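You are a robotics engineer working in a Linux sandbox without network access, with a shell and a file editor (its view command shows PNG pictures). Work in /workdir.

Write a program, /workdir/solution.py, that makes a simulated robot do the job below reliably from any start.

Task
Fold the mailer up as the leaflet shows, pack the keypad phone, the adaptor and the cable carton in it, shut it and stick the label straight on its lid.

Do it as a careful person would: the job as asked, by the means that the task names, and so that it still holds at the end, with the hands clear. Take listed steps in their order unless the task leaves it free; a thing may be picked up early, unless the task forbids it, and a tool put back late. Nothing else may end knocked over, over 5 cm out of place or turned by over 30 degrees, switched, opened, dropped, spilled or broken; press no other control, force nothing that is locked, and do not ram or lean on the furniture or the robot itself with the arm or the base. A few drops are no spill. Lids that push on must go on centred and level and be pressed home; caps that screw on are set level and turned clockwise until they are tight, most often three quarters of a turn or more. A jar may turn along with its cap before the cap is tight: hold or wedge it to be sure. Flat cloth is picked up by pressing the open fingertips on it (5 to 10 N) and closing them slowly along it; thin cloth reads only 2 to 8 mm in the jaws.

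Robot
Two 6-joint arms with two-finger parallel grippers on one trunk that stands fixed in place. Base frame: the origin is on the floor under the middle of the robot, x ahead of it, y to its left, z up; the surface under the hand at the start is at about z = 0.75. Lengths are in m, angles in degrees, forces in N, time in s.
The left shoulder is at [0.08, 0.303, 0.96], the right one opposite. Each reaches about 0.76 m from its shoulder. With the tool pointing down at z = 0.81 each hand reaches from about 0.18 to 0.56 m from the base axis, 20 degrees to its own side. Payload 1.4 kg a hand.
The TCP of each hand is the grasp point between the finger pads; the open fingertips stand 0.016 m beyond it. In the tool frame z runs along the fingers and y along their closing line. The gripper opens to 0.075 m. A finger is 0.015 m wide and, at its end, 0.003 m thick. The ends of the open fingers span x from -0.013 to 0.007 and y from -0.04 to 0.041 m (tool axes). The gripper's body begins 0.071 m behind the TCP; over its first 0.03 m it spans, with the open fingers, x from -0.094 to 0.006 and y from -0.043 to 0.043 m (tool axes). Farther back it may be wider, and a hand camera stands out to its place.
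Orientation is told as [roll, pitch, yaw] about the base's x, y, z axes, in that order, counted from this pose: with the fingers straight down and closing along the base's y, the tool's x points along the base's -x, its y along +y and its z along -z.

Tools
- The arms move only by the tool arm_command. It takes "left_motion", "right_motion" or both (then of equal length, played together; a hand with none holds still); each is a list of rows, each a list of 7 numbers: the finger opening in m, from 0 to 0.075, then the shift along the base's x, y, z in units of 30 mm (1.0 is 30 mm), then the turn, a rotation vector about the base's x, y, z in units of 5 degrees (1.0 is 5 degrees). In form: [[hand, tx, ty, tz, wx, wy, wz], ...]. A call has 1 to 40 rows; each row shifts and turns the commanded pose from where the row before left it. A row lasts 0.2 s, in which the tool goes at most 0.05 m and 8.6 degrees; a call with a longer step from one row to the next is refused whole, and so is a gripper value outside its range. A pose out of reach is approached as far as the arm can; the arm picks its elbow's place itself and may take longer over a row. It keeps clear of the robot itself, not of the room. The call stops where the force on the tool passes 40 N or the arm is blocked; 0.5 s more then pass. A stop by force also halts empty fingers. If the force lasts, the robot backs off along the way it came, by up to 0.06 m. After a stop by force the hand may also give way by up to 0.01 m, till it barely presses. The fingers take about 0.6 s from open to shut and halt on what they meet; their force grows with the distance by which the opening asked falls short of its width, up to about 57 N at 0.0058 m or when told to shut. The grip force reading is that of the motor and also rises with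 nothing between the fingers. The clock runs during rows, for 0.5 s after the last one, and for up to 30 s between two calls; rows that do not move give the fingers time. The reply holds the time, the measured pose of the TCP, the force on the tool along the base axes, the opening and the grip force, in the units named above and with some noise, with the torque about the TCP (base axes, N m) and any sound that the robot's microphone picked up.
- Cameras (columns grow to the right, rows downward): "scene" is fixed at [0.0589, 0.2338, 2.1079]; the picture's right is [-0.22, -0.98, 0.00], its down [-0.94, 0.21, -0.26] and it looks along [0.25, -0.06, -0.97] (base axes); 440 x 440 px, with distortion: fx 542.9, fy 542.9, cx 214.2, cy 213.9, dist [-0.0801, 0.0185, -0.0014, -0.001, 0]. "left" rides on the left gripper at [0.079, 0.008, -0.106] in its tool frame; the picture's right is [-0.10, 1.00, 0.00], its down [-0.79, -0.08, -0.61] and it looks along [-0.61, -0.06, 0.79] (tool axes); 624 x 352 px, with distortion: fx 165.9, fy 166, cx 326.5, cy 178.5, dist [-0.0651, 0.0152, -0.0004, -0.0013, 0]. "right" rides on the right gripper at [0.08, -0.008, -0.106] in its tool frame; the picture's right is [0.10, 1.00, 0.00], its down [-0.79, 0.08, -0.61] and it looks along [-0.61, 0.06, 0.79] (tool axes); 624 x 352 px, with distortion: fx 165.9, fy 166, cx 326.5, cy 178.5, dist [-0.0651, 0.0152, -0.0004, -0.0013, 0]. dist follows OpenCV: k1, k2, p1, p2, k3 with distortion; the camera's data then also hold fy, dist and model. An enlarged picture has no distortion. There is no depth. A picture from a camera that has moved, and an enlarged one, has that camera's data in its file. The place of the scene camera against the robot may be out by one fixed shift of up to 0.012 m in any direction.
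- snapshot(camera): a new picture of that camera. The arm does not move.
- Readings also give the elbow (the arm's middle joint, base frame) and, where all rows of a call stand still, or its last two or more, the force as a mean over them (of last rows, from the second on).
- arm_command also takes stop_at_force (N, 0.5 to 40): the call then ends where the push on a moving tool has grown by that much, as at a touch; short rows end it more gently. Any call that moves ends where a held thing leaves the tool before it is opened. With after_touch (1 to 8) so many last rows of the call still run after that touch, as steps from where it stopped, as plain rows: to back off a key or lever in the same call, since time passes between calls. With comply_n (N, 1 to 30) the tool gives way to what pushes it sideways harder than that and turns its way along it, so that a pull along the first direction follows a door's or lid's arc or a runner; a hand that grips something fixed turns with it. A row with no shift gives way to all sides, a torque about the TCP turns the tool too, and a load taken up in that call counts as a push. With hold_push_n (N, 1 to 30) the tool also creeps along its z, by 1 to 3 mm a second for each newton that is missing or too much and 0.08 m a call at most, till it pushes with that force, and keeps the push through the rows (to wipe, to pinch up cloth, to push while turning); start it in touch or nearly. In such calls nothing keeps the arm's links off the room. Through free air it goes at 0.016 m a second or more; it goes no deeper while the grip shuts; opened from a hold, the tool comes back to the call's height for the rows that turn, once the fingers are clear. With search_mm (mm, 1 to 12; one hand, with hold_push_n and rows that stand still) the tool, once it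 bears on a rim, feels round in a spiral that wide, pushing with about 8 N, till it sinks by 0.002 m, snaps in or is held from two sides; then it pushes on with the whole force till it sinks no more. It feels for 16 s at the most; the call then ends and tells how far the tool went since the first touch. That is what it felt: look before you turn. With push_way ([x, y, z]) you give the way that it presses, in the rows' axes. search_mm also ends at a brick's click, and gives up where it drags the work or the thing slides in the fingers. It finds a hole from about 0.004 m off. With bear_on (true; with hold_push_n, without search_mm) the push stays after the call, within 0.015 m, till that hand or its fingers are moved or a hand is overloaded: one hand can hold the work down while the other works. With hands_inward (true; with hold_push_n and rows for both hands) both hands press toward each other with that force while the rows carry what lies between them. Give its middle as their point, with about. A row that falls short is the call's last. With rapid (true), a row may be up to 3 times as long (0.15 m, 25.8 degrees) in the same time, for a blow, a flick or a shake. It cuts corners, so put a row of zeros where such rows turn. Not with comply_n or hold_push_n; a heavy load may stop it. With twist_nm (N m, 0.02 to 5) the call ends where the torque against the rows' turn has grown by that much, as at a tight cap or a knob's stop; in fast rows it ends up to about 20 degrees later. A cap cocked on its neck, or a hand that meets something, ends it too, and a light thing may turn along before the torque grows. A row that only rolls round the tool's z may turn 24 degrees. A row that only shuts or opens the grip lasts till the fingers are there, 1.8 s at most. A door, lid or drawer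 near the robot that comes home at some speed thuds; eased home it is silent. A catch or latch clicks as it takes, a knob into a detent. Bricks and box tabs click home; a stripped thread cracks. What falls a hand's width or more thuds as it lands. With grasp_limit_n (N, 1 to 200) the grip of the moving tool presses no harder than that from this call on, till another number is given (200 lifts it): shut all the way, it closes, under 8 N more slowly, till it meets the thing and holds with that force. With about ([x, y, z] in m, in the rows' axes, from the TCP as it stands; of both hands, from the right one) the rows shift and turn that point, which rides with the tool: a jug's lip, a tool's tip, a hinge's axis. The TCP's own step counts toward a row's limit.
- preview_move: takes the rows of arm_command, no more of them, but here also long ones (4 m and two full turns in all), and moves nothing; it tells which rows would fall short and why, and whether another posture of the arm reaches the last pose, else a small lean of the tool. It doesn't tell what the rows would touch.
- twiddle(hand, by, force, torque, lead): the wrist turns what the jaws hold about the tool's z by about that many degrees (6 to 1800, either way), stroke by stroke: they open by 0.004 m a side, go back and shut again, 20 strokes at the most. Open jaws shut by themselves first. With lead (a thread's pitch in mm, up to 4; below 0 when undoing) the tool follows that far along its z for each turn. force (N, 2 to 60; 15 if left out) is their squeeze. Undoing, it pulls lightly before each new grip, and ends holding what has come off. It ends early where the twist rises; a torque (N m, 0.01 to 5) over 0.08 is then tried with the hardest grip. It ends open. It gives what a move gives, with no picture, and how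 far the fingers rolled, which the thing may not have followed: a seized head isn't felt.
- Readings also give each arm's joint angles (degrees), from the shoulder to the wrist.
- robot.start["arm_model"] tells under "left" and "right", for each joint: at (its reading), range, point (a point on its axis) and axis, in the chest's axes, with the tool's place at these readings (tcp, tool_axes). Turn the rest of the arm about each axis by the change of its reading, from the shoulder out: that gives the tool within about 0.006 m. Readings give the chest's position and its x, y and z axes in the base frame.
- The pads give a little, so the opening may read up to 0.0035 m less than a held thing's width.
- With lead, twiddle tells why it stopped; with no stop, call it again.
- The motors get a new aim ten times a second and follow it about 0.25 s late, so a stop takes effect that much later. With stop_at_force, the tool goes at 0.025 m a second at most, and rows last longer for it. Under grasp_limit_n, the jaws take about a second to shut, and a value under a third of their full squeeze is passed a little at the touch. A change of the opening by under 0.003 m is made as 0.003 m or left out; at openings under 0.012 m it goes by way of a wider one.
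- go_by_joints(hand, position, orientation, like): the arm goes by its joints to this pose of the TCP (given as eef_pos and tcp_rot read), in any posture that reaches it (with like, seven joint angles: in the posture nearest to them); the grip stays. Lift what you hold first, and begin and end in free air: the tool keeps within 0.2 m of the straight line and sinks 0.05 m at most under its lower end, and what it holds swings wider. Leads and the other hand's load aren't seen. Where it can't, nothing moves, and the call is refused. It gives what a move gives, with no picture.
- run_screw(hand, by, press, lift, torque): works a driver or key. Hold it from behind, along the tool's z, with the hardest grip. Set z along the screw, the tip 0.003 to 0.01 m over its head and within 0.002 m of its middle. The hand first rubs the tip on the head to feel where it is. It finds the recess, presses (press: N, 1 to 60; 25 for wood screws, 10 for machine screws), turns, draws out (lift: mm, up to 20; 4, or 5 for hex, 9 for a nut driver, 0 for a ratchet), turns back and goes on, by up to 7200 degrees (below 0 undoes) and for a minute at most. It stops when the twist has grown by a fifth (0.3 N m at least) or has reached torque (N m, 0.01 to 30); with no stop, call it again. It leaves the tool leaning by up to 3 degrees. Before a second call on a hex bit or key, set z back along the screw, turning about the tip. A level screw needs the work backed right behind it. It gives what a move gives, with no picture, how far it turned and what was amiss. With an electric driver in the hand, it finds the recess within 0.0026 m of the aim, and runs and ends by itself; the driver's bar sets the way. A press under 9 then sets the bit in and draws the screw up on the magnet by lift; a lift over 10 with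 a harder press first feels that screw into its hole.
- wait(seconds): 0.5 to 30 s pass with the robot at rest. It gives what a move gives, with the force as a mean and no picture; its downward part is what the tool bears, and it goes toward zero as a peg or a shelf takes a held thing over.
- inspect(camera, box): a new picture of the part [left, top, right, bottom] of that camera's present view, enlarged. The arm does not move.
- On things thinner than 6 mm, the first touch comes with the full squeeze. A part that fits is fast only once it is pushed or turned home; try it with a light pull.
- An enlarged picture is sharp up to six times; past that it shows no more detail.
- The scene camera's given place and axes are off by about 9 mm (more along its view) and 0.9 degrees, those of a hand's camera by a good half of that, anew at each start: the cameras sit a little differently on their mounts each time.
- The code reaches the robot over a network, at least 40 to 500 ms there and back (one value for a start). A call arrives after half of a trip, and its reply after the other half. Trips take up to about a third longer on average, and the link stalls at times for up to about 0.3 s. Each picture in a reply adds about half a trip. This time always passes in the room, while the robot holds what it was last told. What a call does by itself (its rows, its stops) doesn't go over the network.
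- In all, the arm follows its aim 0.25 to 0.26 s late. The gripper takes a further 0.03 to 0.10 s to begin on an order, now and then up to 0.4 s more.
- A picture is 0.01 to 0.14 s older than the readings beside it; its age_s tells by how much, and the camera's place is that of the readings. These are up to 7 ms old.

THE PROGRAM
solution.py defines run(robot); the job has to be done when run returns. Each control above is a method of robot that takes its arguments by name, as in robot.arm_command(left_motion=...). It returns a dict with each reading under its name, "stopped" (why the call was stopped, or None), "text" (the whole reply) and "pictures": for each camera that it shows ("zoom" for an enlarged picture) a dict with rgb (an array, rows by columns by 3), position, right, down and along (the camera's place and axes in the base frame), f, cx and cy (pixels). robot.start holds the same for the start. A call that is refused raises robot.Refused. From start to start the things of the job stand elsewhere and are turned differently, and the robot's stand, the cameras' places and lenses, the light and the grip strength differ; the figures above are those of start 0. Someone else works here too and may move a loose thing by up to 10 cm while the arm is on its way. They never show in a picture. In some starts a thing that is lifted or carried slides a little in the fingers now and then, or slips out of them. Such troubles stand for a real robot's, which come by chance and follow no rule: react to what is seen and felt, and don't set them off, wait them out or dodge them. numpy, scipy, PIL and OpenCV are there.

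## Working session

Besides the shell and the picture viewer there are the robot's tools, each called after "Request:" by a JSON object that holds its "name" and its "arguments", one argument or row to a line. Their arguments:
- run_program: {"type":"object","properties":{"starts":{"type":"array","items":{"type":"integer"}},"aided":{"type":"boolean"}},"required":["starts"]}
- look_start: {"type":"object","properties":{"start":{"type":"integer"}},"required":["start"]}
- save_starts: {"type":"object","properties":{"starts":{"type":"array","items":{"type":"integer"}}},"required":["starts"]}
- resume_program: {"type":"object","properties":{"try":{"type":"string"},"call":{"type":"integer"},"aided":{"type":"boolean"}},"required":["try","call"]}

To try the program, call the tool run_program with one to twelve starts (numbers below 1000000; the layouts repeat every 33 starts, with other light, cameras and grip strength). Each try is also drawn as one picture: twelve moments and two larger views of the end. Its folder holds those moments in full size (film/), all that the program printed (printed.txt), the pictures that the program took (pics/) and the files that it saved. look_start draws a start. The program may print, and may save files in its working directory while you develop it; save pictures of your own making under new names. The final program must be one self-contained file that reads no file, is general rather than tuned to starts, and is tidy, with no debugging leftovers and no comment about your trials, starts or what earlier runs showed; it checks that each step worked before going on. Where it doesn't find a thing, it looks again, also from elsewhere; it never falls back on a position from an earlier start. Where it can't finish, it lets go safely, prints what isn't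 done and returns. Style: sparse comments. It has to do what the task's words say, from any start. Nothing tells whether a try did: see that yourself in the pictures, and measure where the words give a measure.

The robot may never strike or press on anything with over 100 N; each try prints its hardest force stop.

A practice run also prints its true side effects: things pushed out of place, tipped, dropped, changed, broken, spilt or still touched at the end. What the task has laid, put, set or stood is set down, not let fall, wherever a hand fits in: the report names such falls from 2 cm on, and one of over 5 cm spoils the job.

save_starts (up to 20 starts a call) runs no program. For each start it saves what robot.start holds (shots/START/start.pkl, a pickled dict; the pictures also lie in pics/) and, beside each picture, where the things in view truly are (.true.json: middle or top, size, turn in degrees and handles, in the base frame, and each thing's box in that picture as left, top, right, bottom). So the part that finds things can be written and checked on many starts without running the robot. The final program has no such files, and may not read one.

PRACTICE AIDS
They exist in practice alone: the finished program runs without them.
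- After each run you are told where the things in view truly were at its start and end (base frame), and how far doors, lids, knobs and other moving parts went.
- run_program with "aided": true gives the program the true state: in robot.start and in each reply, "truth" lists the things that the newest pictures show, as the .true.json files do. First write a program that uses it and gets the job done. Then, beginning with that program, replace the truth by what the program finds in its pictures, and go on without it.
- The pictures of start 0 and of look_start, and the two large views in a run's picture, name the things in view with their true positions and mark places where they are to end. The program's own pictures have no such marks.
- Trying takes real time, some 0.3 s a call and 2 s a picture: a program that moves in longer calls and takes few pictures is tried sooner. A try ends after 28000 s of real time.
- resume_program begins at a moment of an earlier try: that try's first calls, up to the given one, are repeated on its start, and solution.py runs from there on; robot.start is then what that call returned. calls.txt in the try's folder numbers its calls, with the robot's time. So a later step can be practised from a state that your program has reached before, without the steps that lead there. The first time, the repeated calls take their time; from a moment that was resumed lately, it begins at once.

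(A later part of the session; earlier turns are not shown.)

```bash
cd /workdir && wc -l src/*.py && ls runs | tail -15
```

```text
   372 src/a_core.py
   327 src/b_see.py
   125 src/c_eyes.py
   150 src/c_map.py
   199 src/c_room.py
   156 src/d_job.py
   313 src/e_fold.py
    78 src/f_shut.py
   240 src/g_pack.py
   105 src/h_label.py
   221 src/z_run.py
  2286 total
087_start22
087_start4
087_start5
088_start1
088_start10
088_start12
088_start13
088_start131
088_start17
088_start22
088_start3
088_start4
088_start6
088_start7
088_start8
```

```bash
cd /workdir && cat src/z_run.py src/d_job.py
```

```text
class Worker(Labeller):
    def learn_cameras(self, places, frame=None):
        """Calibrates on the flat blank; again, if the blank was moved meanwhile."""
        errors = [self.arm[h].errors for h in HANDS] + [self.eyes.scene_error]
        for _ in range(3):
            self.calibrate(frame or self.frame, places)
            fitted = self.frame
            self.find_blank()
            if fitted.near(self.frame, 0.006, 2):
                self.mailer.frame = fitted
                return
            self.arm["left"].errors, self.arm["right"].errors, self.eyes.scene_error = errors
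            self.find_blank()
        raise Trouble("the cameras could not be calibrated")

    def survey(self):
        self.park(*HANDS)
        self.find_blank()
        self.learn_cameras(ROUGH, Frame(*np.clip(self.frame.out(MIDDLE / 2)[:2], (0.38, -0.04), (0.43, 0.04)), 0))
        self.find_label()
        for thing in self.things:
            self.locate(thing)
        self.room = Room(self.eyes.look("scene"), self.mailer, self.things, self.label)

    def make_room(self):
        _, self.plan, way, in_way = self.room.plan(self.frame, self.things)
        needed = self.room.needed(self.plan, way)
        for thing in in_way:
            for _ in range(7):
                self.locate(thing)
                if self.shift(thing, needed):
                    break
            else:
                raise Trouble(f"the {thing.name} could not be moved aside")

    def slide_blank(self):
        goal = self.plan["flat"]
        for attempt in range(14):
            self.find_blank()
            if (abs(wrap(self.frame.place - goal)) < vec(0.007, 0.012, 3) * (1 + attempt / 8)).all():
                return
            way = self.room.way(self.frame, goal, self.things)
            turns = abs(wrap(way[:, 2] - self.frame.yaw))
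            for most in (58, 42, 27, 12):
                part = way[:max(2, np.argmax(turns > most))] if turns.max() > most else way
                if self.drag([Frame(*f) for f in part[:1:-3][::-1]] or [Frame(*part[-1])]):
                    break
        raise Trouble("the blank could not be slid into place")

    def place_blank(self):
        self.slide_blank()
        self.learn_cameras(FINE)

    def lift_front(self):
        for attempt in range(8):
            lifted = self.mailer.folds["front"] > 30
            if not lifted:
                if self.mailer.folds["back"] < 10 and not self.frame.near(Frame(*self.plan["flat"]), 0.03, 9):
                    self.park(*HANDS)
                    self.slide_blank()
                lifted = self.pry_front()
                self.track()
            if lifted or attempt % 2:
                if self.scoop_front():
                    return
                self.find("front")
        raise Trouble("the front wall could not be lifted")

    def fold_ends(self):
        for _ in range(4):
            if self.mailer.folds["back"] < 40:
                self.lift_front()
                self.crack_back()
                self.tilt_back()
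            self.raise_back()
            self.find("back", "front")
            if self.mailer.folds["back"] > 65:
                return
        raise Trouble("the back wall could not be folded up")

    def fold_ears(self, hand):
        ears = {wall: f"{hand} {wall} ear" for wall in ("back", "front")}
        for _ in range(2):
            limp = [wall for wall, name in ears.items() if self.mailer.folds[name] < 72]
            for wall in limp:
                self.fold_ear(hand, wall, loose=hand == "left")
            if limp:
                self.park(hand)
                self.track("back")
                self.see_folds(*ears.values())
        self.mailer.folds |= dict.fromkeys(ears.values(), 88)

    def set_walls(self):
        """Stands both end walls just short of upright, and leaves the left hand holding them so."""
        for attempt in range(8):
            if self.mailer.folds["back"] < 72 - 2 * attempt:
                self.stand_back()
            else:
                self.stand_front("right", 87)
                self.clamp_ears("left")
                if self.pinches("left") and abs(self.mailer.folds["back"] - 86) < 2.5 + attempt / 3:
                    return self.leave("right")
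                self.leave("left")
            self.track("back")
        raise Trouble("the end walls do not stand")

    def fold_left_ears(self):
        self.secure("right", "ears", self.take_front)
        self.fold_ears("left")
        self.set_walls()

    def fold_right_ears(self):
        self.fold_ears("right")

    def fold_left_side(self):
        for attempt in range(4):
            if attempt:
                self.leave(*HANDS)
                self.find("back", "front")
                self.secure("right", "ears", self.take_front)
                self.set_walls()
            self.secure("right", "left", self.take_ears)
            if abs(self.mailer.folds["back"] - 86) < 3.5 + attempt and self.raise_side("left") and self.roll_side("left"):
                return
        raise Trouble("the left side could not be rolled in")

    def fold_right_side(self):
        for _ in range(3):
            self.secure("left", "right", self.take_ears)
            if self.raise_side("right") and self.roll_side("right"):
                self.mailer.folds |= {"front": 89, "back": 89}
                return
            self.leave("right")
        raise Trouble("the right side could not be rolled in")

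    def pack_all(self):
        self.secure("left", "pack", self.take_ears)
        self.leave("left")
        for thing in list(self.things):
            self.pack(thing)
        self.find()

    def fold_flaps(self):
        least = {"tuck": 45, "right wing": 82, "left wing": 82}
        for _ in range(4):
            limp = [name for name in least if self.mailer.folds[name] < least[name]]
            if not limp:
                return
            for name in limp:
                hand = "left" if name == "left wing" else "right"
                if not self.pinches(OTHER[hand]):
                    self.leave(hand)
                self.secure(OTHER[hand], "shut", self.hold_front)
                self.fold_tuck() if name == "tuck" else self.fold_wing(hand)
                self.park(hand)
            self.leave(*HANDS)
            self.find()
            self.see_folds(*least)
        if min(self.mailer.folds[name] - least[name] for name in least) < -10:
            raise Trouble("the flaps of the lid do not stay folded")

    def shut(self):
        for _ in range(4):
            if self.mailer.folds["lid"] < 20:
                self.fold_flaps()
            if self.mailer.folds["lid"] < 62:
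                self.shut_lid()
            self.press_lid()
            self.park("left")
            self.mailer.folds["back"] = 91
            if not self.track(variants=[{"lid": a, "tuck": 90 if a > 60 else 66} for a in range(90, -1, -18)]):
                break
            if self.mailer.folds["lid"] > 84:
                return
            self.see_folds("tuck", "left wing", "right wing")
        raise Trouble("the lid could not be shut")

    def stick_label(self):
        for _ in range(3):
            self.take_label()
            goal = Frame(*self.frame.out((0, -0.003, 0))[:2], self.frame.yaw)
            held, seen = self.lay_label(goal)
            if seen:
                break
            self.rig.nudge("right", (-0.02, -0.05, 0.08), 0.03)
            self.park("right")
        else:
            raise Trouble("the label did not get to the lid")
        self.press_label(held, seen)
        self.track()
        seen = self.see_label(seen)
        if not seen or not seen.near(self.frame, 0.02, 6):
            raise Trouble("the label is not straight on the lid")

    def stand_clear(self):
        """Lets go of whatever the hands hold, without dropping it, and takes them away."""
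        for hand, arm in self.arm.items():
            self.rig.relax(hand)
            if arm.actual.p[2] < BENCH + 0.2:
                arm.aim = arm.actual.opened(arm.aim.w)
                self.release(hand, min(OPEN, arm.reading.w + 0.025))
            self.park(hand)

    def steps(self):
        return (self.survey, self.make_room, self.place_blank, self.fold_ends, self.fold_left_ears, self.fold_right_ears,
                self.fold_left_side, self.fold_right_side, self.pack_all, self.fold_flaps, self.shut, self.stick_label)


def run(robot):
    job = Worker(robot)
    steps = job.steps()
    for k, step in enumerate(steps):
        try:
            step()
        except (Trouble, robot.Refused) as trouble:
            job.stand_clear()
            print(f"Stopped: {trouble}. Not done:", ", ".join(s.__name__.replace("_", " ") for s in steps[k:]))
            return
    print("The mailer is folded, packed, shut and labelled.")


PARK = {"left": (0.23, 0.55, 0.98), "right": (0.25, -0.48, 0.98)}


def lean(hand, pitch=0.0, roll=0.0, yaw=0.0, swing=0.0):
    """A tool turned by yaw towards the other hand, its top leant out to its own side and to the robot,
    and the whole then swung round from that side towards the robot."""
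    return rz(SIDE[hand] * swing) @ ry(-pitch) @ rx(-SIDE[hand] * roll) @ rz(-SIDE[hand] * yaw)


def parked(hand):
    return Pose(vec(*PARK[hand]), rz(SIDE[hand] * 30) @ DOWN, OPEN)


class Job:
    def __init__(self, robot):
        self.rig = Rig(robot)
        self.arm = self.rig.arm
        self.eyes = Eyes(self.rig)
        self.mailer = Mailer(Frame(0.4, 0, 0))
        self.things = things_to_pack()
        self.label = self.room = self.plan = self.relief = None

    @property
    def frame(self):
        return self.mailer.frame

    def pose(self, *arguments, **named):
        return self.mailer.frame.pose(*arguments, **named)

    def park(self, *hands):
        away = {h: parked(h) for h in hands if np.linalg.norm(self.arm[h].aim.p - PARK[h]) > 0.002}
        if away:
            self.rig.move(0.04, 7.5, **away)

    def views(self, regions, hands):
        """Pictures of these round regions of the bench, and then of the bench as these hands see it."""
        for centre, radius in regions:
            yield self.eyes.overview(centre, radius), centre, radius
        for hand, (x, y, yaw) in itertools.product(hands, ((0.36, 0.38, 0), (0.3, 0.3, -35))):
            self.rig.move(0.04, 7.5, **{hand: Pose(vec(x, SIDE[hand] * y, 1.02), rz(SIDE[hand] * yaw) @ DOWN, OPEN)})
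            view = self.eyes.look(hand)
            self.park(hand)
            yield view, vec(0.48, SIDE[hand] * 0.25, BENCH), 0.3

    def find_blank(self):
        for view, _, _ in self.views([(vec(x, 0, BENCH), radius) for x, radius in ((0.45, 0.45), (0.5, 0.36), (0.45, 0.55))], HANDS):
            score, mailer = search_blank(view)
            x, _, share = fit_outline(lambda x: ([view], mailer.varied(x)), vec(0.02, 0.02, 0.1), (6, 4, 3))
            if score > 0.6 and share > 0.3:
                self.mailer = mailer.varied(x)
                return
        raise Trouble("the flat mailer is not to be seen")

    def measure(self, names, span, variants=({},)):
        """The share of the mailer that is seen, and the best fitting variant with its place and these folds measured."""
        view = self.eyes.overview(self.frame.out((0.02, 0, 0.03)), 0.24 + span)
        relief, free = Relief(view), tuple(dict.fromkeys(("lid" if self.mailer.folds["right outer"] else "back", *names)))
        rough = [match_shape(view, Mailer(self.frame, self.mailer.folds | folds), names, span) for folds in variants]
        mailer, share = max((relief.match(mailer, free) for mailer in rough), key=lambda found: found[1])
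        return share, mailer, relief

    def track(self, *names, variants=({},)):
        """Follows the mailer, looking farther afield if need be; says whether it was seen."""
        found = self.measure(names, 0.03, variants)
        if found[0] < 0.24:
            found = max(found, self.measure(names, 0.12, variants), key=lambda found: found[0])
        share, mailer, self.relief = found
        if share > 0.15:
            self.mailer = mailer
        return share > 0.15

    def find(self, *names):
        """Follows the mailer with the hands out of the way."""
        self.park(*HANDS)
        if not (self.track(*names) or self.track("back", "lid", *names)):
            raise Trouble("the mailer is not to be seen")

    def see_folds(self, *names):
        """Reads these folds off the last picture of the mailer."""
        for name in names:
            self.mailer.folds[name] = self.relief.fold(self.mailer, name, range(-15, 111, 5))

    def calibrate(self, frame, places):
        shots, tips = [self.eyes.take("scene", self.eyes.scene_box(self.frame.out((0.07, 0, 0)), 0.29))], []
        for hand in HANDS:
            close = []
            for u, v, z, *turn in places:
                self.rig.move(0.04, 7.5, **{hand: frame.pose((u, SIDE[hand] * v, z), lean(hand, *turn), OPEN)})
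                shots.append(self.eyes.take(hand))
                if turn[0] > 20:
                    close.append(self.eyes.take(hand, (256, 110, 396, 210)))
            px = self.eyes.finger_tips(close) if close else None
            if px is not None:
                tips.append((close[0], px))
            self.rig.nudge(hand, (0, 0, 0.06), 0.04)
            self.park(hand)
        self.mailer, misfit = self.eyes.calibrate(shots, tips, self.mailer)
        return misfit

    def touch(self, p, turn, force=(0, 0, 0)):
        """The pose of the shut fingers whose lowest corner is at the height of p."""
        R = turn @ DOWN
        return self.pose(vec(*p) + (0, 0, 0.0055 * abs(R[2, 0]) + 0.003 * abs(R[2, 1])), turn, 0, push=force)

    def drag_spots(self, hand, frames):
        """The places on the blank that this hand can follow through the frames, each with its track and pose."""
        for spot in DRAG_SPOTS:
            track = np.array([f.out(spot) for f in frames])
            if (SIDE[hand] * track[:, 1]).min() < -0.07 or track[:, 0].min() < max(0.29, self.room.edge + 0.02):
                continue
            for pitch in (5, 16, 27):
                first = self.touch(spot, rz(-self.frame.yaw) @ lean(hand, pitch, 22, 45))
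                poses = [first.shifted(p - track[0]) for p in track]
                if (self.arm[hand].reaches(*(p.shifted(0.03 * first.R[:, 2] + 0.03 * UP) for p in poses))
                        and min(self.room.clearance(hand_cloud(0) @ p.R.T + p.p) for p in poses) > 0.008):
                    yield track, poses, pitch
                    break

    def drag(self, frames):
        """Presses two fingertips, far apart, on the flat blank and slides it through the frames."""
        frames = [self.frame] + frames
        pairs = [(np.linalg.norm(a[0][0] - b[0][0]) - 0.002 * (a[2] + b[2]), a[1], b[1])
                 for a, b in itertools.product(*(list(self.drag_spots(h, frames)) for h in HANDS))
                 if (a[0] - b[0])[:, 1].min() > 0.11]
        if not pairs:
            return False
        paths, ways = {}, dict(zip(HANDS, max(pairs, key=lambda pair: pair[0])[1:]))
        for hand, way in ways.items():
            paths[hand] = [way[0].shifted(0.01 * UP), way[0], way[0].pushing(-6 * UP)]
            for a, b in zip(way, way[1:]):
                push = 3.2 * (b.p - a.p) / max(0.004, np.linalg.norm(b.p - a.p)) - 6 * UP
                paths[hand] += [a.pushing(push), b.pushing(push)]
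        self.rig.move(0.04, 7.5, **{h: way[0].shifted(0.08 * UP) for h, way in ways.items()})
        moved = self.rig.move(0.012, **paths)
        for _ in range(2):
            if moved and max(np.linalg.norm(self.arm[h].lag[:2]) for h in HANDS) > 0.004:
                for hand in HANDS:
                    self.arm[hand].lean_in(2, (1, 1, 0))
                moved = self.rig.move(0.012, **{h: self.arm[h].aim for h in HANDS})
        for hand in HANDS:
            self.rig.relax(hand)
        ends = {h: ways[h][-1].shifted((self.arm[h].actual.p - ways[h][-1].p) * (1, 1, 0)) for h in HANDS}
        self.rig.move(0.015, **{h: [end.pushing(-6 * UP), end, end.shifted(0.015 * UP)] for h, end in ends.items()})
        self.rig.move(0.04, **{h: end.shifted(0.1 * UP) for h, end in ends.items()})
        self.park(*HANDS)
        return True


DRAG_SPOTS = [(u, s * v, Mailer.CARD) for u, v in ((0, 0.2), (0, 0.13), (0, 0.06), (-0.085, 0.115), (-0.09, 0.05), (0.085, 0.115),
                                                   (0.09, 0.04), (0.18, 0.11), (0.17, 0.04), (0.245, 0.04)) for s in (1, -1)]
ROUGH = ((-0.02, 0.06, 0.12, 10, 10, 30), (0.0, 0.12, 0.12, 0, 25, 90))
FINE = ((0.0, 0.22, 0.09, 0, 10, 90), (0.08, 0.15, 0.09, 25, 30, 70), (-0.02, 0.12, 0.09, 0, 40, 90),
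        (-0.11, 0.02, 0.07, 5, 10, 80), (-0.04, -0.03, 0.09, 30, 20, 40), (-0.07, 0.15, 0.06, -5, -10, 0),
        (0.0, 0.08, 0.08, 30, 0, -20), (-0.02, 0.02, 0.04, 15, 0, 0))
```

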